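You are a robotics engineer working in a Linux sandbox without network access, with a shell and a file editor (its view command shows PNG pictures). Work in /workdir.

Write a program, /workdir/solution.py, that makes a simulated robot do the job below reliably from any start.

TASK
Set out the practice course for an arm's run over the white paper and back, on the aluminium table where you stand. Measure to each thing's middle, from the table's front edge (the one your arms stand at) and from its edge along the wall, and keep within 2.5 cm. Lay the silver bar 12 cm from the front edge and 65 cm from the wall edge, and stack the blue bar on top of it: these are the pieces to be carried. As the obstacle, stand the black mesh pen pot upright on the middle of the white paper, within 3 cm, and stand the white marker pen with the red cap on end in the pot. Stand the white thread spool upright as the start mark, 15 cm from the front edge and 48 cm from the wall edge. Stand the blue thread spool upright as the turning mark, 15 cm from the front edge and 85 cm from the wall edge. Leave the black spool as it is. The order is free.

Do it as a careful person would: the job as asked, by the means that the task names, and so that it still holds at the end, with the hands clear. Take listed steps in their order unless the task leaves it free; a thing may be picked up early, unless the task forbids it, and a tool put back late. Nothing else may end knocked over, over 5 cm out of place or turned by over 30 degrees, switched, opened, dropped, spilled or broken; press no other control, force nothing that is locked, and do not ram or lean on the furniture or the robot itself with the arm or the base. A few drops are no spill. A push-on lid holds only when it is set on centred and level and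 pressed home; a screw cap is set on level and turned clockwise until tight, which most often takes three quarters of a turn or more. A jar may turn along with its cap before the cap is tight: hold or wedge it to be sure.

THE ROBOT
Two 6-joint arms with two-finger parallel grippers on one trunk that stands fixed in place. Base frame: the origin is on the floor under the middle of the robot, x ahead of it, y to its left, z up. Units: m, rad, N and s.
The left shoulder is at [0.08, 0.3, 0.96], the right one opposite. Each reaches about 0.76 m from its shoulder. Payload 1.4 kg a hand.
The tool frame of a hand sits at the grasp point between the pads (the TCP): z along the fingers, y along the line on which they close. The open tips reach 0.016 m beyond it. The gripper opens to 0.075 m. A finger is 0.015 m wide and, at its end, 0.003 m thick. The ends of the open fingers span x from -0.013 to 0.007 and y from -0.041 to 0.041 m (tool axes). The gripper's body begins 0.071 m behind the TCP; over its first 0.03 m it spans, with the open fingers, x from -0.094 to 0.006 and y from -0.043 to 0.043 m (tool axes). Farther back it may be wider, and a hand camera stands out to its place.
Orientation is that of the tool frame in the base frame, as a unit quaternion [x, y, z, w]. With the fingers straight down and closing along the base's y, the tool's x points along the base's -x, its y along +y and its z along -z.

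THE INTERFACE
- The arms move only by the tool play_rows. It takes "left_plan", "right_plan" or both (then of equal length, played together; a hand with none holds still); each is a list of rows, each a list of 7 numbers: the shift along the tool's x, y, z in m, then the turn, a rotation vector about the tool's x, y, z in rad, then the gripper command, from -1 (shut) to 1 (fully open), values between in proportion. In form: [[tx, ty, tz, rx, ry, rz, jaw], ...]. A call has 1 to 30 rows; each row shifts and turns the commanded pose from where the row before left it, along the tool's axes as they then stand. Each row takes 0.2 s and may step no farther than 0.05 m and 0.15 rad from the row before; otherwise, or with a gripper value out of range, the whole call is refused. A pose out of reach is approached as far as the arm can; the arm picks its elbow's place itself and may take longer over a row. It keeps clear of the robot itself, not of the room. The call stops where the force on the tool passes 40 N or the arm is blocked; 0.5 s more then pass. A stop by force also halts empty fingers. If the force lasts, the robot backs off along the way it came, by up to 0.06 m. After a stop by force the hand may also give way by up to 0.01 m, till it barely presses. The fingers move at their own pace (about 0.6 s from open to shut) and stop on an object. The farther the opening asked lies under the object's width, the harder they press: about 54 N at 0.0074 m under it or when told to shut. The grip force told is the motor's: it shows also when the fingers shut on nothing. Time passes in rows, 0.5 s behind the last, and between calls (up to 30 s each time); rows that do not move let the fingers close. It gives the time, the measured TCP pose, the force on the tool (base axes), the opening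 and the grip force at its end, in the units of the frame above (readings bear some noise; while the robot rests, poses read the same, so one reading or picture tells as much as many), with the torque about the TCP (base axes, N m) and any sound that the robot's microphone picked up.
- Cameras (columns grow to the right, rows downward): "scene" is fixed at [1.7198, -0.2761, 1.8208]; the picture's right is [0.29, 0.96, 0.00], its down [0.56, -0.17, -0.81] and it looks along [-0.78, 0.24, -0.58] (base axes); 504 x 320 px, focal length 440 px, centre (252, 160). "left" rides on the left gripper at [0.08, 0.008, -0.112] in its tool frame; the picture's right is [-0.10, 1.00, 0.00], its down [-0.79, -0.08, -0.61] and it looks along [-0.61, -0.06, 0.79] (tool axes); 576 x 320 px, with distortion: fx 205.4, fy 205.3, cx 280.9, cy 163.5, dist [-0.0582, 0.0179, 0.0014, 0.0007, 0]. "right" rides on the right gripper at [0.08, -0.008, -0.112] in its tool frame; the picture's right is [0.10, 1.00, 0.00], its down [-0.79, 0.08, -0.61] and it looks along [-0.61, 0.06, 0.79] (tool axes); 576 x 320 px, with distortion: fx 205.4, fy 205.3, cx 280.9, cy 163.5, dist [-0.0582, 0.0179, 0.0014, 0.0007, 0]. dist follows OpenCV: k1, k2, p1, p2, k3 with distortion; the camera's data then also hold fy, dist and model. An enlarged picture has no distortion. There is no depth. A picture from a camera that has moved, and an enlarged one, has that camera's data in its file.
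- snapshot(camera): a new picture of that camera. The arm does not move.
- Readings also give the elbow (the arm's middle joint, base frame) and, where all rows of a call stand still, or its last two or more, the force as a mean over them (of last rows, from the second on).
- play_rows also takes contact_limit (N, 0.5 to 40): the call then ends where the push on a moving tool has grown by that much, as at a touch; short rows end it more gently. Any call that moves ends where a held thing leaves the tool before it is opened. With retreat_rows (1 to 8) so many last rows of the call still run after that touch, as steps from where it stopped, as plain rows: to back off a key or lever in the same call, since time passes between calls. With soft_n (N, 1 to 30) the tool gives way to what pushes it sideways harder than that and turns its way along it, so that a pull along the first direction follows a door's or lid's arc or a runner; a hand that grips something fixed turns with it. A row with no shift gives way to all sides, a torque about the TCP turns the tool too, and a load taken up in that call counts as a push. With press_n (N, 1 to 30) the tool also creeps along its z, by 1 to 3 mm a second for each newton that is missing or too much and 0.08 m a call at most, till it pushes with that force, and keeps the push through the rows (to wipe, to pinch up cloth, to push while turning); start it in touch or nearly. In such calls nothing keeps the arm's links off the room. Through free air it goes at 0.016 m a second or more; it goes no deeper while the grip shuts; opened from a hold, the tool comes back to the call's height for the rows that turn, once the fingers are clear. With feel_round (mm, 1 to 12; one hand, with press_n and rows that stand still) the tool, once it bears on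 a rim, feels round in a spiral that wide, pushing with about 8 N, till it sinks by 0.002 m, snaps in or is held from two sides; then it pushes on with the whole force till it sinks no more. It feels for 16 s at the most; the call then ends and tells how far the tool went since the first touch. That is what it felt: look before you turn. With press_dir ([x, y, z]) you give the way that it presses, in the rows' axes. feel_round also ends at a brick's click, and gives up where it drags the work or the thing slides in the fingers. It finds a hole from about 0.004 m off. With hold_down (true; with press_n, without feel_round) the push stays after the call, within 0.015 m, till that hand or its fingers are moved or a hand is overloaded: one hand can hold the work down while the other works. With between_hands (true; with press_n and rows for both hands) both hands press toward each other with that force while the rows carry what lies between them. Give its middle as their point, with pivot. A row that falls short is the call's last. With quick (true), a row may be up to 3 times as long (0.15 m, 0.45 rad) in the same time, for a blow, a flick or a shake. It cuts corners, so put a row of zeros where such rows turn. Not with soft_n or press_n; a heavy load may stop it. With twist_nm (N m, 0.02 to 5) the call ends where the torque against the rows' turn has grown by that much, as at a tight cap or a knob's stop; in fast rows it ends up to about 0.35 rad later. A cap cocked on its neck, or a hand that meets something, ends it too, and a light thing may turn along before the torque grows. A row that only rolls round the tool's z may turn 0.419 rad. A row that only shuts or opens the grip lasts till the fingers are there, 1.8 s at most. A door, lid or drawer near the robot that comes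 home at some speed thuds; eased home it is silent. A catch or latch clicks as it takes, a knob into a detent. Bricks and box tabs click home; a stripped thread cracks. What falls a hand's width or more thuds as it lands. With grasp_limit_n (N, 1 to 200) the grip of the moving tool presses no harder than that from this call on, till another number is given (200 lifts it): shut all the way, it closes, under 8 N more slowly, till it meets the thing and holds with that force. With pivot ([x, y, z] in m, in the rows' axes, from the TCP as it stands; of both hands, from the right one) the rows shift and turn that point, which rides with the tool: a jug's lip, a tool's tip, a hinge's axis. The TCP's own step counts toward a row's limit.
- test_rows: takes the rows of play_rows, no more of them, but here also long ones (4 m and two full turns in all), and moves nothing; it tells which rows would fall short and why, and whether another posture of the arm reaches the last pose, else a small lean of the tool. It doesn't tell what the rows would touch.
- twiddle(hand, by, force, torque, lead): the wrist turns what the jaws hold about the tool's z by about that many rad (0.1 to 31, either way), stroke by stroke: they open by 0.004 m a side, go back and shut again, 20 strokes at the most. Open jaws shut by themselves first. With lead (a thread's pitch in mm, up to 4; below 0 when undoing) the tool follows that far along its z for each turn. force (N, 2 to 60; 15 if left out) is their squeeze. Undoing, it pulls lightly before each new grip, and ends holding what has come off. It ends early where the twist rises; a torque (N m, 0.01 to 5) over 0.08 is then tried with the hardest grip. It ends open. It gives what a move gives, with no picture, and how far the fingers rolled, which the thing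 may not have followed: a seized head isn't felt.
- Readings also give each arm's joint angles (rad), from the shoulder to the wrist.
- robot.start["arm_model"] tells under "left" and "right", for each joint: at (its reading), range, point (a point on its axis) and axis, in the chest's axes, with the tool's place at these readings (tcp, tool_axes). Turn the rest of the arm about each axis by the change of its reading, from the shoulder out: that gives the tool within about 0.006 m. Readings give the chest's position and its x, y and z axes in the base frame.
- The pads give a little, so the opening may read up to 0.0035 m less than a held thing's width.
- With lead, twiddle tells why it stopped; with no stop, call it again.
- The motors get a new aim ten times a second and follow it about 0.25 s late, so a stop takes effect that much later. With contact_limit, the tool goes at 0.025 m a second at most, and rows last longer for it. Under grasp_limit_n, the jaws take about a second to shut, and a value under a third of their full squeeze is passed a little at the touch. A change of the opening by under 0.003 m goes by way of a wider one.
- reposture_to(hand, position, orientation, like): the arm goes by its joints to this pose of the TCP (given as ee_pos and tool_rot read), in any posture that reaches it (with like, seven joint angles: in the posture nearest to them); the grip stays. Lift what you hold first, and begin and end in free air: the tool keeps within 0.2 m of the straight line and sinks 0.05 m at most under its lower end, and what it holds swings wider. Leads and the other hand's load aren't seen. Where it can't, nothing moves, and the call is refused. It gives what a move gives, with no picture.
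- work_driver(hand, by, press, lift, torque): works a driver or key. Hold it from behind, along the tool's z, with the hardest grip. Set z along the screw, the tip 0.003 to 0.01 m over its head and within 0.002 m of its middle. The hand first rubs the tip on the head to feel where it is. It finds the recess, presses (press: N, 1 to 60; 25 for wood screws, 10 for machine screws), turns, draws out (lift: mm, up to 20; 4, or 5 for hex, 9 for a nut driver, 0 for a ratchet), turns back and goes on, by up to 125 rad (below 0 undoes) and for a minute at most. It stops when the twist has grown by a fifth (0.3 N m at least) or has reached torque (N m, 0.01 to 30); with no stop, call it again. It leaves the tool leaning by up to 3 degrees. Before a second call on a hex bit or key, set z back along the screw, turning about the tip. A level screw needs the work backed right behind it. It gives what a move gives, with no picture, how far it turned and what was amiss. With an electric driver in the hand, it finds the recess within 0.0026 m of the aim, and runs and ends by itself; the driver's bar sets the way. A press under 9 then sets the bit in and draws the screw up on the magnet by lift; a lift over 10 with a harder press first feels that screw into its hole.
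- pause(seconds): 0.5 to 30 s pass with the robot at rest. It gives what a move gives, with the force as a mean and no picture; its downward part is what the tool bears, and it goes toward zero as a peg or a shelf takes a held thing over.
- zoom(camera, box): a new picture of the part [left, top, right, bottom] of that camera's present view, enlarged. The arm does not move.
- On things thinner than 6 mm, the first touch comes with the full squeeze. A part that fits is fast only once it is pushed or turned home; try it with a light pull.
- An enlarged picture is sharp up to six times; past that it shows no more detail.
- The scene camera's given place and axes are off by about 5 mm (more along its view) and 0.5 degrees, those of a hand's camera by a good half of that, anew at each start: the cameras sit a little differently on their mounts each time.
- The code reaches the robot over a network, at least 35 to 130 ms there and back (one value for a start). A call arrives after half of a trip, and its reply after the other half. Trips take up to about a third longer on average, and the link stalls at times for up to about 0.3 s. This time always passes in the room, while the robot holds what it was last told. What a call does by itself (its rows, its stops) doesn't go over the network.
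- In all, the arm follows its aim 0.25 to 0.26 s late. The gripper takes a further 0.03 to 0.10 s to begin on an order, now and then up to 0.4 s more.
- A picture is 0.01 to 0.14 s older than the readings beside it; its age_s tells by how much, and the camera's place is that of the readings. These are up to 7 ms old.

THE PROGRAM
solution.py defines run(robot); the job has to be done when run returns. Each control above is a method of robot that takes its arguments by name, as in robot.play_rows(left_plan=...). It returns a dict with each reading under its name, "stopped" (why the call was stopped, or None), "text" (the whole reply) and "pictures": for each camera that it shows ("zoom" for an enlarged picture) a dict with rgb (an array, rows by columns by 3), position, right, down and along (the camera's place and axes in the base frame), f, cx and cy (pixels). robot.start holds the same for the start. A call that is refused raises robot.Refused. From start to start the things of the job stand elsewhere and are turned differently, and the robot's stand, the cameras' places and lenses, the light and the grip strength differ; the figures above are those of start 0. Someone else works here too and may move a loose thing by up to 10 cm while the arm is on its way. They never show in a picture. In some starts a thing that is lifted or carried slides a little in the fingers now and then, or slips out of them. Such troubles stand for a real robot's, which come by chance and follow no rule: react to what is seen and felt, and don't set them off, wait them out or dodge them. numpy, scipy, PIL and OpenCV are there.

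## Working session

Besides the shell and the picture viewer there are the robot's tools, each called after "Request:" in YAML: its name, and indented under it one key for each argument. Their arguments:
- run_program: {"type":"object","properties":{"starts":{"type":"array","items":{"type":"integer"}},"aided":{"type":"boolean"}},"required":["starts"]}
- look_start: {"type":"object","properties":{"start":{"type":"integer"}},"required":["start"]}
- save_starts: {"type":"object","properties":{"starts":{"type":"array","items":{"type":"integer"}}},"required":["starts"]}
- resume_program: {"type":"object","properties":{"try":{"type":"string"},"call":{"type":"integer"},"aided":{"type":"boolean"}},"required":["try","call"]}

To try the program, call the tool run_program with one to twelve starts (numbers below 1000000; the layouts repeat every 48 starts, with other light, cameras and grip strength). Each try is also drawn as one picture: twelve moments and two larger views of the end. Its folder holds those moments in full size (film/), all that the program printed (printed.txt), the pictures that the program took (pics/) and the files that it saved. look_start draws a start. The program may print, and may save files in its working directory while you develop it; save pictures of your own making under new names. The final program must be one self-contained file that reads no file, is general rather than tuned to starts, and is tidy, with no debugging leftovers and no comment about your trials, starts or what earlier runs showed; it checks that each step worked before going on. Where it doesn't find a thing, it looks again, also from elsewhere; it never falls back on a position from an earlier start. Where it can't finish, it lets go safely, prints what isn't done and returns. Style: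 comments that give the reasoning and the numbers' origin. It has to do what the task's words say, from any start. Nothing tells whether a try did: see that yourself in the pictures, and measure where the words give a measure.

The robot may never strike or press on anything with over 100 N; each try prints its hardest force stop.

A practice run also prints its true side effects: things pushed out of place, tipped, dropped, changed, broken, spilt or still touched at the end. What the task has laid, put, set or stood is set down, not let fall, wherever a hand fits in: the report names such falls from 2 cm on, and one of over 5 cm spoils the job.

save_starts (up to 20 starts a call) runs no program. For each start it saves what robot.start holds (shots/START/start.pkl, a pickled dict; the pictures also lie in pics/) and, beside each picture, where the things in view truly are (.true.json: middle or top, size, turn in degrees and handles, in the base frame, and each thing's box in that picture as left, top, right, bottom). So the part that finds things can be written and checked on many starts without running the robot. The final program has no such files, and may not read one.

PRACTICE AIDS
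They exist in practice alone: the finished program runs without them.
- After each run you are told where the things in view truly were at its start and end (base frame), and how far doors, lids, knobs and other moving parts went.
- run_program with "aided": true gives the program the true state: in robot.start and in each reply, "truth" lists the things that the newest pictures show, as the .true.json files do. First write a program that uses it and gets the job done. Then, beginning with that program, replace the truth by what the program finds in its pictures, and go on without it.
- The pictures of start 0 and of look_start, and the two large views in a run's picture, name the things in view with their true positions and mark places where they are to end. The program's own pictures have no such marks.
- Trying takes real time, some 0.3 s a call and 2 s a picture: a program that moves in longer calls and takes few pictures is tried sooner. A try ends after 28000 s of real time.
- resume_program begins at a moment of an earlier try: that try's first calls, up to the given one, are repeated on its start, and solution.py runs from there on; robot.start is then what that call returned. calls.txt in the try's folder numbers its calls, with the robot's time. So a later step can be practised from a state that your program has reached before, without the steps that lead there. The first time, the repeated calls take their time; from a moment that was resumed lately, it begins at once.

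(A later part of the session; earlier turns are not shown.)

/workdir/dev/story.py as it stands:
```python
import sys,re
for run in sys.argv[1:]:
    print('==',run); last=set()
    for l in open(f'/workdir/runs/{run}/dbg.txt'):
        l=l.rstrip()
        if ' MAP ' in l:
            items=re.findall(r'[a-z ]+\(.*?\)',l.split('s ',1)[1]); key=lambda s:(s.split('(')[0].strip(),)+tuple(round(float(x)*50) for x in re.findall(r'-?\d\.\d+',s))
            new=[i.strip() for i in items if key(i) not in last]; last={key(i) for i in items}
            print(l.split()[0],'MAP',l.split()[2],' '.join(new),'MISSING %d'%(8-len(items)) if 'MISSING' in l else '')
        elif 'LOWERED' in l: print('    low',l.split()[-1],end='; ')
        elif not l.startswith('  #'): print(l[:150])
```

```bash
cd /workdir; cat src/p4_plan.py
```

```text
# ---------------------------------------------------------------------------- planning

# Far things come first: when the hand reaches out, its camera hangs low behind it.
ORDER = ["silver bar", "blue bar", "white spool", "pot", "blue spool", "marker"]
BASES = {"blue bar": "silver bar", "marker": "pot"}     # what goes on or into what

MARGIN = 0.01       # least room round hand and load: the calibration is good to about 4 mm
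LIFT = 0.028        # loads travel this low, so that one that slips out has not far to fall
BACK = 0.075        # the hand comes and goes from this far off, its fingertips clear of the thing
HIGH = 1.03         # here the fingertips are 3 cm above the tallest thing, the marker in the pot
POT_FLOOR = 0.003
SWING = np.array([1, 1, 1, 0.15, 0.15])     # a turn of 1 rad moves the hand's far parts by 0.15 m


def opening_for(thing):
    """Wide enough to forgive an error; on the pot's rim narrow, as the wall curves away."""
    return {"pot": 0.034, "marker": 0.05}.get(thing.name, OPENING)


def hand_spheres(opening):
    """The hand as spheres (x, y, z, radius) in tool axes; the fingers' edges are points."""
    edges = [np.linspace(finger[2 * first + face], finger[2 * last + face], count)
             for finger in fingers(opening) for face in (0, 1)
             for first, last, count in ((0, 3, 10), (1, 2, 7), (2, 4, 4), (0, 5, 6))]
    return np.vstack([
        np.pad(np.vstack(edges), ((0, 0), (0, 1))),
        grid((-0.074, -0.044, -0.012), (-0.03, 0, 0.03), [-0.08], [0.02]),     # palm
        grid([-0.044], [0], (-0.12, -0.16, -0.2), [0.04]),                     # motor and wrist
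        grid((0.0, 0.02, 0.04, 0.06), [0], [-0.12], [0.01]),                   # camera's stalk
        grid([0.088], (-0.008, 0.008), [-0.121], [0.014])])                    # camera


def spheres_at(poses, spheres):
    """Centres of tool-borne spheres at poses; their last-but-one axis runs over the spheres."""
    return poses[..., None, :3] + spheres[:, :3] @ np.swapaxes(tool_axes(poses), -1, -2)


def surface(thing):
    """Points all over a thing, for finding what it would touch."""
    shape = thing.shape
    radius = shape.radius * (1.3 if "bar" in thing.name else 1)     # out to a bar's edges
    rings = [(radius, z) for z in np.linspace(-0.5, 0.5, 8) * shape.length]
    return lathe(*rings, count=12) @ thing.axes.T + thing.centre


def room(table, things, points, radii=0.0):
    """The least distance of each set of spheres from the things, the wall, desk and feeder."""
    measures = table.measure(points)
    gaps = np.minimum(measures[..., 1], TABLE_WIDTH + 0.02 - measures[..., 1])
    for near, far, least, most, height in FEEDER:
        beyond = np.maximum([near, least, 0] - measures, measures - [far, most, height])
        gaps = np.minimum(gaps, np.linalg.norm(beyond.clip(0), axis=-1))
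    for thing in things:
        gaps = np.minimum(gaps, thing.distance(points))
    return (gaps - radii).min(-1)


def raised(poses, height):
    return poses + np.multiply.outer(height, [0, 0, 1, 0, 0])


def backed(poses, distance=BACK, share=0.5):
    """Drawn back, halfway between straight up and along the fingers unless another share is given."""
    lean = share * poses[..., 4:]
    way = np.cos(lean) * UP - np.sin(lean) * heading(poses[..., 3])
    return poses + distance * np.concatenate([way, np.zeros_like(way[..., :2])], -1)


def lifted(poses):
    """Where a load is first lifted to: nearly straight up, but so that it costs no reach."""
    return backed(poses, LIFT, 0.25)


def between(first, last):
    """Poses along the straight way, about 12 mm apart."""
    return np.linspace(first, last, int(np.linalg.norm((last - first) * SWING) / 0.012) + 2)


def route(arm, table, things, first, last, spheres, loaded):
    """The cheapest clear way from one pose to another, as poses after the first, or None.

    Ways lead over stations strewn round the two poses.  The cheapest chain of them is checked
    stretch by stretch, and blocked stretches are struck out, till a whole chain is clear.
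    A loaded hand stays over the table, and rather goes round a thing than over it.  An empty
    one keeps high, where it is clear of the things even if they are not where the map has them.
    """
    def gaps(poses):
        points = spheres_at(poses, spheres)
        floor = (points[..., 2] - spheres[:, 3]).min(-1) - TABLE_Z
        clear = np.minimum(room(table, things, points, spheres[:, 3]), floor + 0.005)
        if loaded:
            clear = np.minimum(clear, table.measure(poses[:, :3])[:, 0] - 0.04)
        return clear

    ends = np.array([first, last])
    gaps_at_ends, slack_at_ends = gaps(ends), arm.slack(ends)

    def from_ends(poses):
        return np.linalg.norm((poses[..., None, :] - ends) * SWING, axis=-1)

    def spare(poses):
        """A moving hand trails its aim, so it gets more room than it has at rest at the ends."""
        away = from_ends(poses)
        gap = np.min(gaps_at_ends - 0.003 + 0.15 * away, 1).clip(None, 2.2 * MARGIN)
        slack = np.min(slack_at_ends - 0.02 + away, 1).clip(None, 0.02)
        return np.minimum(gaps(poses) - gap, 0.15 * (arm.slack(poses) - slack))

    dice = np.random.default_rng(0)
    shares = dice.uniform(-0.2, 1.2, (600, 1)).clip(0, 1)
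    aside = dice.normal(size=(600, 5)) * [0.05, 0.05, 0, 0.2, 0] * dice.choice([0.2, 1, 2], (600, 1))
    strewn = first + shares * (last - first) + aside
    strewn = raised(strewn, dice.choice([0, 0.025, 0.05, 0.075, 0.1, 0.13], 600))
    strewn[:, 4] = first[4] + (last[4] - first[4]) * dice.uniform(-0.3, 1.3, 600).clip(0, 1)
    stations = np.vstack([ends, strewn[spare(strewn) >= 0][:200]])
    heights = stations[:, 2:3]
    tolls = 15 * (heights - ends[:, 2].min()) if loaded else 25 * (HIGH - heights).clip(0)
    stretches = (stations - stations[:, None]) * SWING
    lengths = np.linalg.norm(stretches, axis=-1) + 1e-9
    costs = 0.03 + lengths * (1 + tolls + tolls.T)
    checked = set()
    for _ in range(300):
        before = dijkstra(costs, indices=0, return_predecessors=True)[1]
        if before[1] < 0:
            break
        chain = [1]
        while chain[0] != 0:
            chain.insert(0, before[chain[0]])
        for stretch in (pair for pair in zip(chain, chain[1:]) if pair not in checked):
            poses = between(*stations[list(stretch)])
            left = spare(poses)
            if left.min() < 0:
                # Stretches that pass close by the tightest spot are struck out along with it.
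                worst = poses[left.argmin()]
                to_worst = ((worst - stations) * SWING)[:, None]
                share = ((to_worst * stretches).sum(-1) / lengths ** 2).clip(0, 1)
                passing = np.linalg.norm(to_worst - share[..., None] * stretches, axis=-1)
                costs[passing < min(0.008 - left.min() / 2, from_ends(worst).min() / 3)] = 0
                costs[stretch] = 0      # to dijkstra, no link
                break
            checked.add(stretch)
        else:
            return stations[chain[1:]]
    return None


@dataclass
class Move:
    """One pick and place.  grasp and place are tool poses; way leads from above one to the other."""
    arm: Arm
    thing: Thing
    target: Thing
    grasp: np.ndarray
    place: np.ndarray
    load: np.ndarray        # the held thing, as spheres in tool axes
    way: np.ndarray = None

    @property
    def above(self):
        return raised(self.place, lift_for(self.target))

    @property
    def outcome(self):
        """The target; of a bar's two ends, that one ahead which the move leaves ahead."""
        if not self.target.lying:
            return self.target
        carried = self.thing.yaw + self.place[3] - self.grasp[3]
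        return replace(self.target, yaw=carried + wrap(self.target.yaw - carried, np.pi))

    def sweep(self):
        """The room that hand and load take up at the two ends, as centres and radii."""
        hand = hand_spheres(opening_for(self.thing))
        poses = np.array([backed(pose, share * BACK) for pose in (self.grasp, self.place)
                          for share in (0, 0.5, 1)])
        carried = np.array([self.grasp, lifted(self.grasp), self.above, self.place])
        points = [spheres_at(poses, hand).reshape(-1, 3), spheres_at(carried, self.load).reshape(-1, 3)]
        return np.vstack(points), np.r_[np.tile(hand[:, 3], len(poses)), np.zeros(len(points[1]))]

    def gap(self, thing):
        points, radii = self.sweep()
        return (thing.distance(points) - radii).min()


def lift_for(target):
    """From how high a thing is lowered.  The marker has to clear the pot's rim even if it slides."""
    return LIFT + (SHAPES["pot"].length + 0.015) * in_pot(target)


class Grasps:
    """All the ways in which one arm can take hold of a thing, one to a row.

    Each has its tool pose, a cost, the thing's middle in tool axes, and ahead: 1 if a lying
    thing's top points the way the tool leans, -1 if the other way, 0 if the thing stands.
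    """

    def __init__(self, arm, thing, askew):
        shape, pot = thing.shape, thing.name == "pot"
        # The pot is wider than the hand opens, so its wall is pinched at one side of the rim.
        sides = (-0.039, 0.039) if pot else (0.0,)
        if pot:
            alongs, best = (0.039, 0.043, 0.047, 0.051), 0.039
        elif "spool" in thing.name:     # above the middle, so that it hangs true
            alongs, best = (0.002, 0.012, 0.022), 0.012
        else:
            alongs, best = np.linspace(-1, 1, 9) * (shape.length / 2 - 0.014), 0.0
            if "bar" in thing.name:     # its flat faces give a hold even at the very end
                alongs = np.r_[alongs, np.array([-1, 1]) * (shape.length / 2 - 0.006)]
        if thing.lying:
            # A slim thing that lies crosswise is gripped askew and swings round as the fingers shut.
            skews = np.arange(-45, 46, 15) * DEG if askew and shape.radius < 0.02 else (0.0,)
            ahead, skew, tilt, along, side, tips = grid(
                (1, -1), skews, np.r_[-35:50:5, 50:61:2.5] * DEG, alongs, sides,
                (0.004, 0.01, 0.014) if "bar" in thing.name else (0.002,)).T
            yaw = wrap(thing.yaw + skew + np.pi * (ahead < 0))
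            # The fingertips reach as low as they may: tips is their height over the table.
            lowest = (FINGER @ np.swapaxes(turn(1, -tilt) @ FINGERS_DOWN, 1, 2))[..., 2].min(1)
            rise = (tips - lowest - shape.radius).clip(0)
            middle = -np.c_[ahead * along, side, rise]
            tcp = thing.centre + np.outer(along, heading(thing.yaw)) + np.outer(rise, UP)
            cost = 2 * abs(skew) + 5000 * tips ** 2
        else:
            aside, tilt, along, side = grid(np.arange(-90, 91, 10) * DEG,
                                            np.r_[0:65:5, 65:81:2.5] * DEG, alongs, sides).T
            yaw, ahead = arm.bearing(thing.centre) + aside, np.zeros_like(tilt)
            middle = -np.c_[ahead, side, along]
            tcp = thing.centre + np.outer(along, UP)
            cost = 0.5 * tilt ** 2
        poses = np.c_[tcp + side[:, None] * heading(yaw + np.pi / 2), yaw, tilt]
        cost = cost + strain(arm, poses, lifted(poses)) + 25 * abs(along - best)
        keep = np.isfinite(cost)
        self.poses, self.cost, self.ahead = poses[keep], cost[keep], ahead[keep]
        self.middle = (middle[:, None] @ turn(1, -tilt) @ FINGERS_DOWN)[keep, 0]
        self.crowding = np.full(keep.sum(), np.nan)     # worked out when first needed

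    def places(self, arm, target):
        """Tool poses that bring the thing to target, with the grasp and the cost of each."""
        index, shape = np.arange(len(self.poses)), target.shape
        if target.lying:
            index, flip = grid(index, (0, 1) if "bar" in target.name else (0,)).T
            yaw = wrap(target.yaw + np.pi * ((self.ahead[index] < 0) + flip))
            tilt, lean, middle = self.poses[index, 4], 0.0, target.centre
        else:
            # A lying thing is stood up by tilting the tool.  It may be set down leaning a little,
            # which adds reach: spool and pot right themselves, and the marker comes to lean anyway.
            leans = {"marker": (0, 10, 20), "pot": (0, -4, -8, -12)}.get(
                target.name, (0, -8, 8) if self.ahead.any() else (0,))
            index, aside, lean = grid(index, np.arange(-90, 91, 15) * DEG, np.array(leans) * DEG).T
            index = index.astype(int)
            yaw = arm.bearing(target.centre) + aside
            tilt = self.poses[index, 4] + self.ahead[index] * np.pi / 2 - lean
            out = 0.0 if target.name == "marker" else shape.length / 2 * np.sin(lean)
            rise = shape.radius * abs(np.sin(lean)) - shape.length / 2 * (1 - np.cos(lean))
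            middle = target.centre + np.reshape(out, (-1, 1)) * heading(yaw) + np.outer(rise, UP)
        poses = np.c_[np.zeros((len(index), 3)), yaw, tilt]
        poses[:, :3] = middle - (tool_axes(poses) @ self.middle[index, :, None])[..., 0]
        cost = self.cost[index] + 3 * abs(lean) + strain(arm, poses, raised(poses, lift_for(target)))
        if in_pot(target):
            cost[self.ahead[index] < 0] = np.inf        # it is to stand cap up
        keep = np.flatnonzero(np.isfinite(cost))
        return index[keep], poses[keep], cost[keep]


def strain(arm, poses, aboves):
    """The cost of poses for the arm: infinite if it cannot get there, above there and back."""
    slack = np.min([arm.slack(each) for each in (poses, aboves, backed(poses))], 0)
    aside = poses[:, 3] - arm.bearing(poses)
    return np.where(slack > 0.03, 4 * (0.3 - slack).clip(0) + 0.3 * aside ** 2, np.inf)


def crowding(table, others, thing, poses):
    """The cost of poses for the open hand round a thing: infinite if it would touch anything."""
    hand = hand_spheres(opening_for(thing))
    points = spheres_at(np.array([backed(poses, share * BACK) for share in (0, 0.25, 0.6, 1)]), hand)
    gap = room(table, others, points, hand[:, 3])
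    # The fingers are meant to come close to the thing and the table; the rest of the hand is not.
    # As the hand is aimed at these two, it may at a price come 3 mm closer still.
    own = np.minimum(thing.distance(points) + 0.006 * (hand[:, 3] == 0),
                     points[..., 2] - TABLE_Z + np.where(hand[:, 3] == 0, 0.0085, 0.003))
    gap, own = gap.min(0), (own - hand[:, 3]).min((0, 2))
    return np.where(np.minimum(gap, own + 0.003) >= MARGIN,
                    60 * (0.03 - gap).clip(0) + 600 * (MARGIN - own).clip(0), np.inf)


class Planner:
    """Chooses the next move from a map of the table."""

    def __init__(self, arms, table, things):
        self.arms, self.table, self.things = arms, table, things
        self.made_way_for = None    # this thing goes first, before the other is put back
        self.failed = []            # moves that went wrong; their grasps are not the first choice again

    def others(self, *left_out):
        return [thing for name, thing in self.things.items() if name not in ("paper", *left_out)]

    def goal(self, name):
        """Where a thing is to end, once all else is in place."""
        if name in ("pot", "marker"):
            pot = resting("pot", self.things["paper"].centre, 0.0, STANDING)
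            if name == "pot":
                return pot
            marker = resting(name, (self.things["pot"] if self.done("pot") else pot).centre, 0.0, STANDING)
            return replace(marker, centre=marker.centre + POT_FLOOR * UP)
        if name == "blue bar":
            below = self.things["silver bar"] if self.done("silver bar") else self.goal("silver bar")
            return Thing(name, below.centre + 2 * below.shape.radius * UP, below.yaw, LYING)
        return resting(name, self.table.point(*MARKS[name]), self.table.yaw, SHAPES[name].rests[0])

    def goals(self, name):
        """The goal, then some that are as good and may be easier to reach."""
        goal = self.goal(name)
        if name == "silver bar":
            return [goal.shifted(0, 0, angle * DEG) for angle in (0, -20, 20, -45, 45)]
        if name in ("pot", "marker"):
            return [goal] + [goal.shifted(*-0.01 * heading(arm.bearing(goal.centre))[:2])
                             for arm in self.arms]
        return [goal]

    def done(self, name):
        """Whether a thing is in place.  The bounds leave 10 mm of the task's for the map's error."""
        if name not in self.things:
            return False
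        thing, goal = self.things[name], self.goal(name)
        if name == "marker":
            return self.done("pot") and not thing.lying
        if name == "blue bar":      # on top, with its middle well inside the lower bar's face
            off = abs((thing.centre - goal.centre) @ goal.axes)
            return self.done("silver bar") and (off < [0.005, 0.008, 0.015]).all()
        return thing.lean == goal.lean and thing.away(goal) < (0.02 if name == "pot" else 0.015)

    def ready(self, name):
        """Whether the thing is known and what it goes on or into is in place."""
        return name in self.things and (name not in BASES or self.done(BASES[name]))

    def moves(self, thing, targets, others, askew=False):
        """Moves whose two ends are clear, for one target after another, the cheapest first."""
        choices = {arm: Grasps(arm, thing, askew) for arm in self.arms}
        for move in self.failed:
            grasps = choices[move.arm]
            grasps.cost += np.linalg.norm((grasps.poses - move.grasp) * SWING, axis=1) < 0.012
        for target in targets:
            if all(np.isinf(grasps.crowding).all() for grasps in choices.values()):
                return
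            found = []
            for arm, grasps in choices.items():
                index, poses, cost = grasps.places(arm, target)
                new = np.unique(index[np.isnan(grasps.crowding[index])])
                if len(new):
                    grasps.crowding[new] = crowding(self.table, others, thing, grasps.poses[new])
                cost = cost + grasps.crowding[index]
                order = np.argsort(cost)[:np.isfinite(cost).sum()]
                for batch in np.split(order, [150, 600]):
                    total = cost[batch] + crowding(self.table, others, target, poses[batch])
                    if np.isfinite(total).any():
                        found += [(total[i], self.move(arm, thing, target, grasps, index[batch[i]],
                                                       poses[batch[i]]))
                                  for i in np.argsort(total)[:min(3, np.isfinite(total).sum())]]
                        break
            for _, move in sorted(found, key=lambda pair: pair[0]):
                lowered = spheres_at(between(move.above, move.place), move.load)
                if room(self.table, self.beside(move, others), lowered).min() > 0.6 * MARGIN:
                    yield move

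    @staticmethod
    def move(arm, thing, target, grasps, index, place):
        grasp = grasps.poses[index]
        held = replace(thing, centre=grasp[:3] + tool_axes(grasp) @ grasps.middle[index], yaw=grasp[3])
        load = np.pad((surface(held) - grasp[:3]) @ tool_axes(grasp), ((0, 0), (0, 1)))
        return Move(arm, thing, target, grasp, place, load)

    @staticmethod
    def beside(move, others):
        """The things that the load must not touch: not the bar under it, nor a marker in it."""
        def partner(other):
            if other.name == "marker":
                return not other.lying
            return move.thing.name == "blue bar" and other.name == "silver bar" and any(
                end.centre[2] > other.centre[2] + 0.02 for end in (move.thing, move.target))
        return [other for other in others if not partner(other)]

    def routed(self, moves, others):
        """The first of the moves for which there is also a way from one end to the other."""
        for move in islice(moves, 6):
            spheres = np.vstack([hand_spheres(2 * move.thing.shape.radius * (move.thing.name != "pot")),
                                 move.load])
            passed = [other for other in others if not in_pot(other)]
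            move.way = route(move.arm, self.table, passed, lifted(move.grasp), move.above, spheres, loaded=True)
            if move.way is not None:
                return move
        return None

    def finish(self, thing, others, wanted=None):
        """A move of the thing to its goal, unless it would stand in the way of the wanted move."""
        if not self.ready(thing.name):
            return None
        goals = [goal for goal in self.goals(thing.name) if not wanted or wanted.gap(goal) > 2 * MARGIN]
        return self.routed(self.moves(thing, goals, others), others)

    def then(self, name):
        """What will stand on the table when the thing's turn comes, later things aside."""
        earlier = [self.things[other] if self.done(other) else self.goal(other)
                   for other in ORDER[:ORDER.index(name)]]
        return earlier + self.others(*ORDER)

    def can_wait(self, thing):
        """Whether the thing, left where it is, can be taken to its goal when its turn comes."""
        then = self.then(thing.name)
        return (room(self.table, then, surface(thing)) > 0.03
                and any(self.moves(thing, self.goals(thing.name), then)))

    def spots(self, thing, taken):
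        """Other free places for a thing: first the roomy and handy ones that are little out of its way."""
        goal = self.goal(thing.name)
        yaws = np.arange(-180, 180, 22.5) * DEG if thing.lying else [0.0]
        front, wall, yaw = grid(np.arange(0.06, 0.34, 0.03), np.arange(0.15, 1.1, 0.03), yaws).T
        places = self.table.point(front, wall)
        points = surface(resting(thing.name, (0, 0), 0.0, thing.lean)) @ turn(2, -yaw)
        points += places[:, None] * [1, 1, 0]
        gap = room(self.table, taken, points)
        free = ((gap > 0.04) & (self.table.measure(points)[..., 0].min(1) > 0.035)
                & (apart(places, self.things["paper"].centre) > 0.17)
                & ((apart(places, thing.centre) > 0.025) | thing.lying & (abs(wrap(yaw - thing.yaw)) > 0.4)))
        # A lying thing is handiest 0.4 m out and pointing away.  A standing one should be in
        # easy reach both of the arm that brings it and of the one that takes it on.
        if thing.lying:
            awkward = np.min([abs(arm.out_to(places) - 0.4) + 0.04 * abs(wrap(yaw - arm.bearing(places)))
                              for arm in self.arms], 0)
        else:
            nearest = [min(self.arms, key=lambda arm: arm.out_to(end.centre)) for end in (thing, goal)]
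            awkward = np.max([arm.out_to(places) - 0.52 for arm in nearest], 0).clip(0)
        cost = (awkward + 0.25 * (apart(places, thing.centre) + apart(places, goal.centre))
                + 5 * (0.08 - gap).clip(0))
        return [resting(thing.name, places[i], yaw[i], thing.lean) for i in np.argsort(cost) if free[i]]

    def park(self, thing, others, wanted=None):
        """A move to a place where the thing can wait, out of the way of the wanted move."""
        spots = (spot for spot in self.spots(thing, others + self.then(thing.name))[:1000]
                 if not wanted or wanted.gap(spot) > 3 * MARGIN)
        last = None
        for move in islice(self.moves(thing, spots, others, askew=True), 200):
            if move.target is not last:
                last, suits = move.target, self.can_wait(move.target)
            if suits and self.routed([move], others):
                return move
        return None

    def advance(self, name):
        """A move that gets the thing on: to its goal, to a better place, or another out of its way.

        What is in the way shows by planning without it.  Things in their place are moved last.
        """
        thing, others = self.things[name], self.others(name)
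        for other in others:
            if on_top(other) and bears(thing, other):
                return self.park(other, self.others(other.name))
        loose = [other for other in others
                 if other.name in ORDER and other.name != BASES.get(name) and not in_pot(other)]
        astray = [other for other in loose if not self.done(other.name)]
        placed = [other for other in loose if other not in astray]
        plans = (self.finish,) if self.can_wait(thing) else (self.finish, self.park)
        for choices in ([[]] + [[other] for other in astray] + [astray],
                        [[other] for other in placed] + [loose]):
            for plan in plans:
                for ignored in choices:
                    wanted = plan(thing, [other for other in others if other not in ignored])
                    if wanted and not ignored:
                        return wanted
                    for other in ignored:
                        if wanted and wanted.gap(other) < 2 * MARGIN:
                            rest = self.others(other.name)
                            aside = self.finish(other, rest, wanted) or self.park(other, rest, wanted)
                            if aside:
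                                return aside
        return None

    def next_move(self, names):
        """The next move for the first of the named things that can be got on, or None."""
        # The marker goes last and lies low, so it must not get walled in by the others.
        marker = self.things.get("marker") if "marker" in names and not self.made_way_for else None
        if marker and marker.lying and not self.done("pot") and not self.can_wait(marker):
            if move := self.park(marker, self.others("marker")):
                return move
        for name in sorted(names, key=lambda name: name != self.made_way_for):
            if self.ready(name) and not self.done(name):
                move = self.advance(name)
                if move:
                    self.made_way_for = name if move.thing.name != name else None
                    return move
        return None
```

```bash
cd /workdir; python3 dev/story.py 023_start111 023_start115 023_start113 023_start109 2>&1 | cut -c1-220
```

```text
== 023_start111
#32 MAP 19s paper(0.357,0.639) black s(0.287,0.247) blue sp(0.163,1.057) blue ba(0.232,0.435,25) marker(0.076,0.469,49) white s(0.138,0.791) pot(0.339,0.981) silver (0.352,0.632,-178) 
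#32 MOVE 1s left marker(0.076,0.469,49) -> marker(0.090,0.360,45) tilt 35/35 way 1 h3
    low -3.5; #78 MAP 0s marker(0.095,0.357,45) 
#78 MOVE 0s left silver (0.353,0.632,-177) -> silver (0.120,0.650,0) tilt 50/50 way 1 h3
    low -0.4; #125 MAP 0s paper(0.344,0.637) silver (0.126,0.651,-180) 
#125 MOVE 0s left blue ba(0.232,0.437,24) -> blue ba(0.126,0.651,-180,top) tilt 40/40 way 2 h5
    low -0.6; #171 MAP 0s blue ba(0.133,0.655,0,top) 
#171 MOVE 1s left white s(0.136,0.791) -> white s(0.150,0.480) tilt 25/25 way 3 h8
    low -4.7; #222 MAP 0s white s(0.153,0.480) 
#222 MOVE 1s right pot(0.339,0.981) -> pot(0.344,0.637) tilt 72/85 way 1 h3
    low 10.2; #276 MAP 0s pot(0.337,0.619) 
#276 MOVE 1s left pot(0.337,0.619) -> pot(0.342,0.642) tilt 55/55 way 1 h3
    low -0.1; #353 MAP 3s paper(0.318,0.607) pot(0.361,0.652) 
#353 MOVE 0s left pot(0.361,0.652) -> pot(0.318,0.607) tilt 55/55 way 1 h3
    low 1.5; #405 MAP 0s paper(0.290,0.609) pot(0.334,0.598) 
#405 MOVE 1s left pot(0.334,0.598) -> pot(0.290,0.609) tilt 50/50 way 1 h3
    low -0.5; #454 MAP 0s pot(0.292,0.615) 
#454 MOVE 0s right blue sp(0.164,1.057) -> blue sp(0.150,0.850) tilt 25/25 way 1 h3
Looking again: no longer where it was: blue spool
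#493 MAP 2s blue sp(0.174,1.132) 
#493 MOVE 0s right blue sp(0.174,1.132) -> blue sp(0.150,0.850) tilt 55/55 way 1 h3
    low -1.5; #539 MAP 0s blue sp(0.153,0.847) 
#539 MOVE 1s left marker(0.095,0.357,45) -> marker(0.292,0.615,lean0) tilt 10/90 way 3 h25
    low 2.0; #635 MAP 4s paper(0.290,0.611) marker(0.318,0.619,-10,lean17) 
The course is set out.
== 023_start115
#31 MAP 16s paper(0.360,0.639) black s(0.289,0.246) blue sp(0.197,1.033) blue ba(0.293,0.422,36) marker(0.133,0.553,-158) white s(0.131,0.854) pot(0.341,0.851) silver (0.362,0.648,-178) 
#31 MOVE 0s left marker(0.133,0.553,-158) -> marker(0.120,0.360,22) tilt 15/15 way 1 h3
    low -2.3; #72 MAP 0s marker(0.105,0.355,18) 
#72 MOVE 0s left silver (0.362,0.648,-178) -> silver (0.120,0.650,0) tilt 50/50 way 1 h3
    low -0.4; #114 MAP 0s paper(0.348,0.635) silver (0.124,0.648,-180) 
#114 MOVE 0s left blue ba(0.293,0.424,36) -> blue ba(0.124,0.648,-180,top) tilt 40/40 way 3 h5
    low -3.4; #155 MAP 0s blue ba(0.127,0.647,0,top) 
#155 MOVE 0s left white s(0.131,0.854) -> white s(0.150,0.480) tilt 30/30 way 2 h3
    low -4.2; #196 MAP 0s white s(0.154,0.478) 
#196 MOVE 1s left pot(0.341,0.852) -> pot(0.348,0.635) tilt 65/65 way 1 h3
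    low 13.6; #267 MAP 2s paper(0.303,0.679) pot(0.352,0.635) 
#267 MOVE 1s left pot(0.352,0.635) -> pot(0.303,0.679) tilt 45/45 way 1 h3
    low 5.4; #310 MAP 0s pot(0.306,0.684) 
#310 MOVE 0s right blue sp(0.197,1.032) -> blue sp(0.150,0.850) tilt 20/20 way 1 h3
    low -2.7; #353 MAP 0s blue sp(0.150,0.848) 
#353 MOVE 1s left marker(0.106,0.356,18) -> marker(0.306,0.684,lean0) tilt 15/95 way 2 h25
    low -2.3; #409 MAP 0s paper(0.310,0.682) blue sp(0.149,0.848) pot(0.310,0.685) marker(0.318,0.699,-60,lean23) 
The course is set out.
== 023_start113
#33 MAP 17s paper(0.360,0.639) black s(0.289,0.245) blue sp(0.152,1.001) blue ba(0.301,0.445,60) marker(0.130,0.626,41) white s(0.107,0.828) pot(0.278,0.938) silver (0.358,0.651,-178) 
#33 MOVE 1s left marker(0.130,0.626,41) -> marker(0.090,0.360,45) tilt 20/20 way 1 h3
    low -2.2; #79 MAP 0s marker(0.093,0.363,45) 
#79 MOVE 0s left silver (0.358,0.651,-178) -> silver (0.120,0.650,-0) tilt 53/53 way 1 h3
    low 3.3; #125 MAP 0s silver (0.130,0.654,-180) 
#125 MOVE 1s left blue ba(0.301,0.446,60) -> blue ba(0.090,0.540,0) tilt 53/53 way 1 h3
    low 0.4; #174 MAP 0s blue ba(0.098,0.543,-0) silver (0.131,0.655,-180) 
#174 MOVE 0s left blue ba(0.098,0.543,-0) -> blue ba(0.131,0.655,-180,top) tilt 35/35 way 2 h6
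    low -2.4; #221 MAP 0s blue ba(0.134,0.657,1,top) 
#221 MOVE 1s left white s(0.107,0.828) -> white s(0.150,0.480) tilt 30/30 way 3 h8
Looking again: no longer where it was: white spool
#260 MAP 2s  
#260 MOVE 1s left white s(0.107,0.828) -> white s(0.150,0.480) tilt 30/30 way 3 h8
    low -4.2; #310 MAP 0s white s(0.154,0.481) 
#310 MOVE 1s right pot(0.278,0.938) -> pot(0.351,0.638) tilt 65/77 way 1 h3
    low 1.4; #360 MAP 0s paper(0.343,0.644) pot(0.363,0.637) 
#360 MOVE 0s left pot(0.363,0.637) -> pot(0.343,0.644) tilt 60/60 way 1 h3
    low 2.6; Looking again: no longer where it was: black spool
#432 MAP 2s  
#432 MOVE 0s left pot(0.365,0.638) -> pot(0.334,0.642) tilt 60/60 way 1 h3
    low 2.6; #478 MAP 0s paper(0.326,0.640) pot(0.345,0.643) 
#478 MOVE 0s right blue sp(0.152,1.001) -> blue sp(0.150,0.850) tilt 20/20 way 1 h3
    low -2.6; #522 MAP 0s blue sp(0.150,0.849) 
#522 MOVE 1s left marker(0.093,0.363,45) -> marker(0.345,0.643,lean0) tilt 5/95 way 2 h25
    low 2.6; #614 MAP 5s marker(0.361,0.649,-20,lean23) 
#614 MOVE 1s left pot(0.346,0.644) -> pot(0.326,0.639) tilt 55/55 way 1 h3
Looking again: no longer where it was: black spool
#655 MAP 3s  
#655 MOVE 1s left pot(0.346,0.644) -> pot(0.326,0.639) tilt 55/55 way 1 h3
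    low -0.7; #703 MAP 0s pot(0.322,0.643) marker(0.330,0.629,60,lean23) 
The course is set out.
== 023_start109
#32 MAP 20s paper(0.360,0.638) black s(0.289,0.245) blue sp(0.159,0.939) blue ba(0.255,0.377,175) marker(0.048,0.571,73) white s(0.128,0.849) pot(0.330,0.988) silver (0.358,0.634,-178) 
#32 MOVE 1s left marker(0.048,0.571,73) -> marker(0.120,0.270,45) tilt 10/10 way 1 h3
    low -3.3; #79 MAP 0s marker(0.123,0.271,44) 
#79 MOVE 1s left marker(0.123,0.271,44) -> marker(0.120,0.270,67) tilt 25/25 way 1 h3
    low -4.0; #126 MAP 0s marker(0.120,0.269,67) 
#126 MOVE 0s left silver (0.358,0.634,-177) -> silver (0.120,0.650,0) tilt 45/45 way 1 h3
    low 3.3; #176 MAP 0s silver (0.123,0.652,180) 
#176 MOVE 0s left blue ba(0.255,0.378,175) -> blue ba(0.123,0.652,180,top) tilt 35/35 way 2 h5
    low 2.0; #224 MAP 0s blue ba(0.124,0.654,180,top) 
#224 MOVE 1s left white s(0.127,0.849) -> white s(0.150,0.480) tilt 30/30 way 2 h3
Looking again: no longer where it was: white spool
#264 MAP 2s  
#264 MOVE 1s left white s(0.127,0.848) -> white s(0.150,0.480) tilt 30/30 way 2 h3
    low -5.8; #311 MAP 0s white s(0.151,0.480) 
#311 MOVE 1s right pot(0.330,0.988) -> pot(0.355,0.637) tilt 72/72 way 2 h3
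    low 6.4; #357 MAP 0s paper(0.336,0.626) pot(0.363,0.635) 
#357 MOVE 1s left pot(0.363,0.635) -> pot(0.336,0.626) tilt 45/45 way 1 h3
    low 0.9; #407 MAP 0s pot(0.335,0.628) 
#407 MOVE 1s right blue sp(0.158,0.938) -> blue sp(0.150,0.850) tilt 15/15 way 1 h3
    low -0.4; #454 MAP 0s blue sp(0.150,0.850) 
#454 MOVE 0s left marker(0.120,0.269,67) -> marker(0.335,0.628,lean0) tilt 10/90 way 3 h25
    low 0.6; #521 MAP 0s marker(0.358,0.635,-20,lean17) 
The course is set out.
```

```bash
cd /workdir; cat dev/spy.py; cat dev/story.py; cat dev/t25.py; ls runs/023_start111 | head -50
```

```text
# ======== development only: logs every call
import pickle as _pk, time as _tm, traceback as _tb
np.set_printoptions(precision=3,suppress=True,linewidth=200)
_run=run; _W={}; _LOG=[]
def _wrap(cls,name,after=None,before=None):
    f=getattr(cls,name)
    def g(self,*a,**k):
        if before: before(self,*a,**k)
        t0=_tm.process_time(); o=f(self,*a,**k)
        if after: after(self,o,_tm.process_time()-t0,*a,**k)
        return o
    setattr(cls,name,g)
def _fmt(w,t): return f"{t.name[:7]}({w.table.measure(t.centre)[0]:.3f},{w.table.measure(t.centre)[1]:.3f}"+(f",{np.degrees(wrap(t.yaw)):.0f}" if t.lean else '')+(f",lean{np.degrees(t.lean):.0f}" if t.lean not in t.shape.rests[:1] else '')+(',top' if 'bar' in t.name and on_top(t) else '')+')'
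_N=[0]
def _call(w,o,dt,tool,**k):
    _N[0]+=1; _W['w']=w
    _LOG.append((_N[0],tool,k,{a:b for a,b in o.items() if a!='pictures'},{c:{a:b for a,b in p.items() if a!='rgb'} for c,p in o.get('pictures',{}).items()}))
def _go(w,o,dt,arm,goal,pace,**k):
    e=w.pose(arm)-goal; R=turn(2,goal[3])
    print(f"  #{_N[0]} {arm.side[0]} go {goal[:3]} y{np.degrees(goal[3]):.0f} t{np.degrees(goal[4]):.0f} err(ahead,side,up){(1000*e[:3]@R).round(1)} {np.degrees(e[3:]).round(1)} F{np.array(w.readings[arm.side+'_ft_force']).round(1)} w{1000*w.width(arm):.1f} g{w.readings[arm.side+'_grasp_force']:.0f}",(o or '')[:70],'CL' if k else '')
def _fing(w,o,dt,arm,*op): print(f"  #{_N[0]} {arm.side[0]} fingers {op[-1]:.3f} -> w{1000*w.width(arm):.1f} grip {w.readings[arm.side+'_grasp_force']} z{w.pose(arm)[2]:.4f} F{np.array(w.readings[arm.side+'_ft_force']).round(1)}")
def _map(w,o,dt,*a,**k): print(f"#{_N[0]} MAP {dt:.0f}s",' '.join(_fmt(w,t) for t in w.things.values()),'MISSING' if len(w.things)<8 else '')
def _mv(p,m,dt,*a):
    w=_W['w']
    if m: print(f"#{_N[0]} MOVE {dt:.0f}s {m.arm.side} {_fmt(w,m.thing)} -> {_fmt(w,m.target)} tilt {np.degrees(m.grasp[4]):.0f}/{np.degrees(m.place[4]):.0f} way {len(m.way)} h{100*(m.way[:,2].max()-m.grasp[2]):.0f}")
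def _aim(w,o,dt,m): print(f"  #{_N[0]} aim corr {(1000*(o-m.grasp)[:3]).round(1)} {np.degrees((o-m.grasp)[3]):.1f}")
_K=[0]
def _view(w,v,dt,*a):
    _K[0]+=1; n=f"v{_N[0]:03d}_{a[0].side if a else 'scene'}"
    cv2.imwrite(n+'.jpg',v.rgb[...,::-1].clip(0,255).astype(np.uint8),[1,96])
    _LOG.append((_N[0],'view',n,dict(place=v.place,axes=v.axes,given=v.given,focal=v.focal,middle=v.middle,distortion=v.distortion,blind=np.packbits(v.blind),things={k:(t.name,t.centre,t.yaw,t.lean) for k,t in w.things.items()},table=w.table and (w.table.corner,w.table.yaw),arms={r.side:(r.offsets,r.shift,r.mount) for r in w.arms}),None))
_wrap(Worker,'call',_call); _wrap(Worker,'go',_go); _wrap(Worker,'set_fingers',_fing); _wrap(Worker,'survey',_map); _wrap(Worker,'get_bearings',_map)
_wrap(Planner,'next_move',_mv); _wrap(Worker,'aim',_aim); _wrap(Worker,'scene_view',_view); _wrap(Worker,'hand_view',_view)
_TN={'silver bar':'raw aluminium bar','blue bar':'finished anodised bar','pot':'pen pot','marker':'marker pen','white spool':'part-used thread spool','blue spool':'part-used thread spool'}
def _peek(w,m,tag):
    if 'truth' not in w.readings: return
    v=w.hand_view(m.arm); tr=w.readings.get('truth'); 
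    tr=tr if isinstance(tr,list) else sum([x if isinstance(x,list) else [x] for x in tr.values()],[])
    c=[t for t in tr if isinstance(t,dict) and t.get('name')==_TN[m.thing.name]]
    p=w.pose(m.arm); A=turn(2,p[3])
    if not c: print(f"  #{_N[0]} PEEK {tag} none",str(tr)[:0]); return
    t=min(c,key=lambda t:np.linalg.norm(np.array(t['centre'])-p[:3]))
    exp=tool_axes(p)@((m.thing.centre-m.grasp[:3])@tool_axes(m.grasp))
    print(f"  #{_N[0]} PEEK {tag} off(ahead,side,up) {(1000*(np.array(t['centre'])-p[:3]-exp)@A).round(1)}",{k:v for k,v in t.items() if k not in('name','centre','box','size')})
_wrap(Worker,'take_hold',lambda w,o,dt,m,g:_peek(w,m,'gripped'))
_wrap(Worker,'lower',lambda w,o,dt,a,p:print(f"  #{_N[0]} LOWERED {1000*o:.1f}"),before=lambda w,a,p:_peek(w,_W['m'],'above'))
_wrap(Worker,'let_go',before=lambda w,a,op:_peek(w,_W['m'],'lowered'))
_wrap(Worker,'carry_out',before=lambda w,m:_W.update(m=m))
def run(robot):
    import builtins,functools
    f=open('dbg.txt','w'); real=builtins.print
    def pr(*a,**k):
        real(*a,file=f,flush=True)
        if not str(a[0]).lstrip().startswith('#'): real(*a)
    globals()['print']=pr
    try: _run(robot)
    except Exception: pr(_tb.format_exc())
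    finally: _pk.dump(_LOG,open('log.pkl','wb'))
import sys,re
for run in sys.argv[1:]:
    print('==',run); last=set()
    for l in open(f'/workdir/runs/{run}/dbg.txt'):
        l=l.rstrip()
        if ' MAP ' in l:
            items=re.findall(r'[a-z ]+\(.*?\)',l.split('s ',1)[1]); key=lambda s:(s.split('(')[0].strip(),)+tuple(round(float(x)*50) for x in re.findall(r'-?\d\.\d+',s))
            new=[i.strip() for i in items if key(i) not in last]; last={key(i) for i in items}
            print(l.split()[0],'MAP',l.split()[2],' '.join(new),'MISSING %d'%(8-len(items)) if 'MISSING' in l else '')
        elif 'LOWERED' in l: print('    low',l.split()[-1],end='; ')
        elif not l.startswith('  #'): print(l[:150])
"""things that moved while not held"""
exec(open('/workdir/dev/rl.py').read())
import re
for run in sorted(sum([glob.glob('runs/%s_*'%a) for a in sys.argv[1:]],[])):
    L=pickle.load(open(run+'/log.pkl','rb')); last={}; held=[]; cur=None
    for l in open(run+'/dbg.txt'):
        if ' MOVE ' in l: cur=l.split(' ',4)[4].split('(')[0].strip()
        m=re.match(r'  #(\d+) . fingers ([\d.]+)',l)
        if m and float(m[2])==0: held.append([cur,int(m[1]),1e9])
        elif m and held and held[-1][2]==1e9: held[-1][2]=int(m[1])
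    ev=[]
    for x in L:
        if x[1] in('zoom','snapshot'):
            for t in x[3].get('truth',[]):
                n=tname(t)
                if not n: continue
                c=np.array(t['centre'])
                if n in last and np.linalg.norm((c-last[n][1])[:2])>0.02 and not any(n.startswith(h[0]) and h[1]<x[0]-1 and h[2]>last[n][0]+1 for h in held):
                    ev.append(f"{n} #{last[n][0]}-{x[0]} {last[n][1][:2]} d{(c-last[n][1])[:2]}")
                last[n]=x[0],c
    print(run[5:],' | '.join(ev))
calls.txt
dbg.txt
film
film.png
log.pkl
pics
printed.txt
solution.py
v004_left.jpg
v006_left.jpg
v008_left.jpg
v010_left.jpg
v012_left.jpg
v014_left.jpg
v017_right.jpg
v019_right.jpg
v021_right.jpg
v023_right.jpg
v025_right.jpg
v032_scene.jpg
v040_scene.jpg
v041_left.jpg
v045_left.jpg
v056_scene.jpg
v057_left.jpg
v064_left.jpg
v078_scene.jpg
v086_scene.jpg
v087_left.jpg
v093_left.jpg
v104_scene.jpg
v105_left.jpg
v112_left.jpg
v125_scene.jpg
v133_scene.jpg
v134_left.jpg
v139_left.jpg
v150_scene.jpg
v151_left.jpg
v158_left.jpg
v171_scene.jpg
v180_scene.jpg
v181_left.jpg
v186_left.jpg
v200_scene.jpg
v201_left.jpg
v208_left.jpg
v222_scene.jpg
v232_scene.jpg
v233_right.jpg
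```

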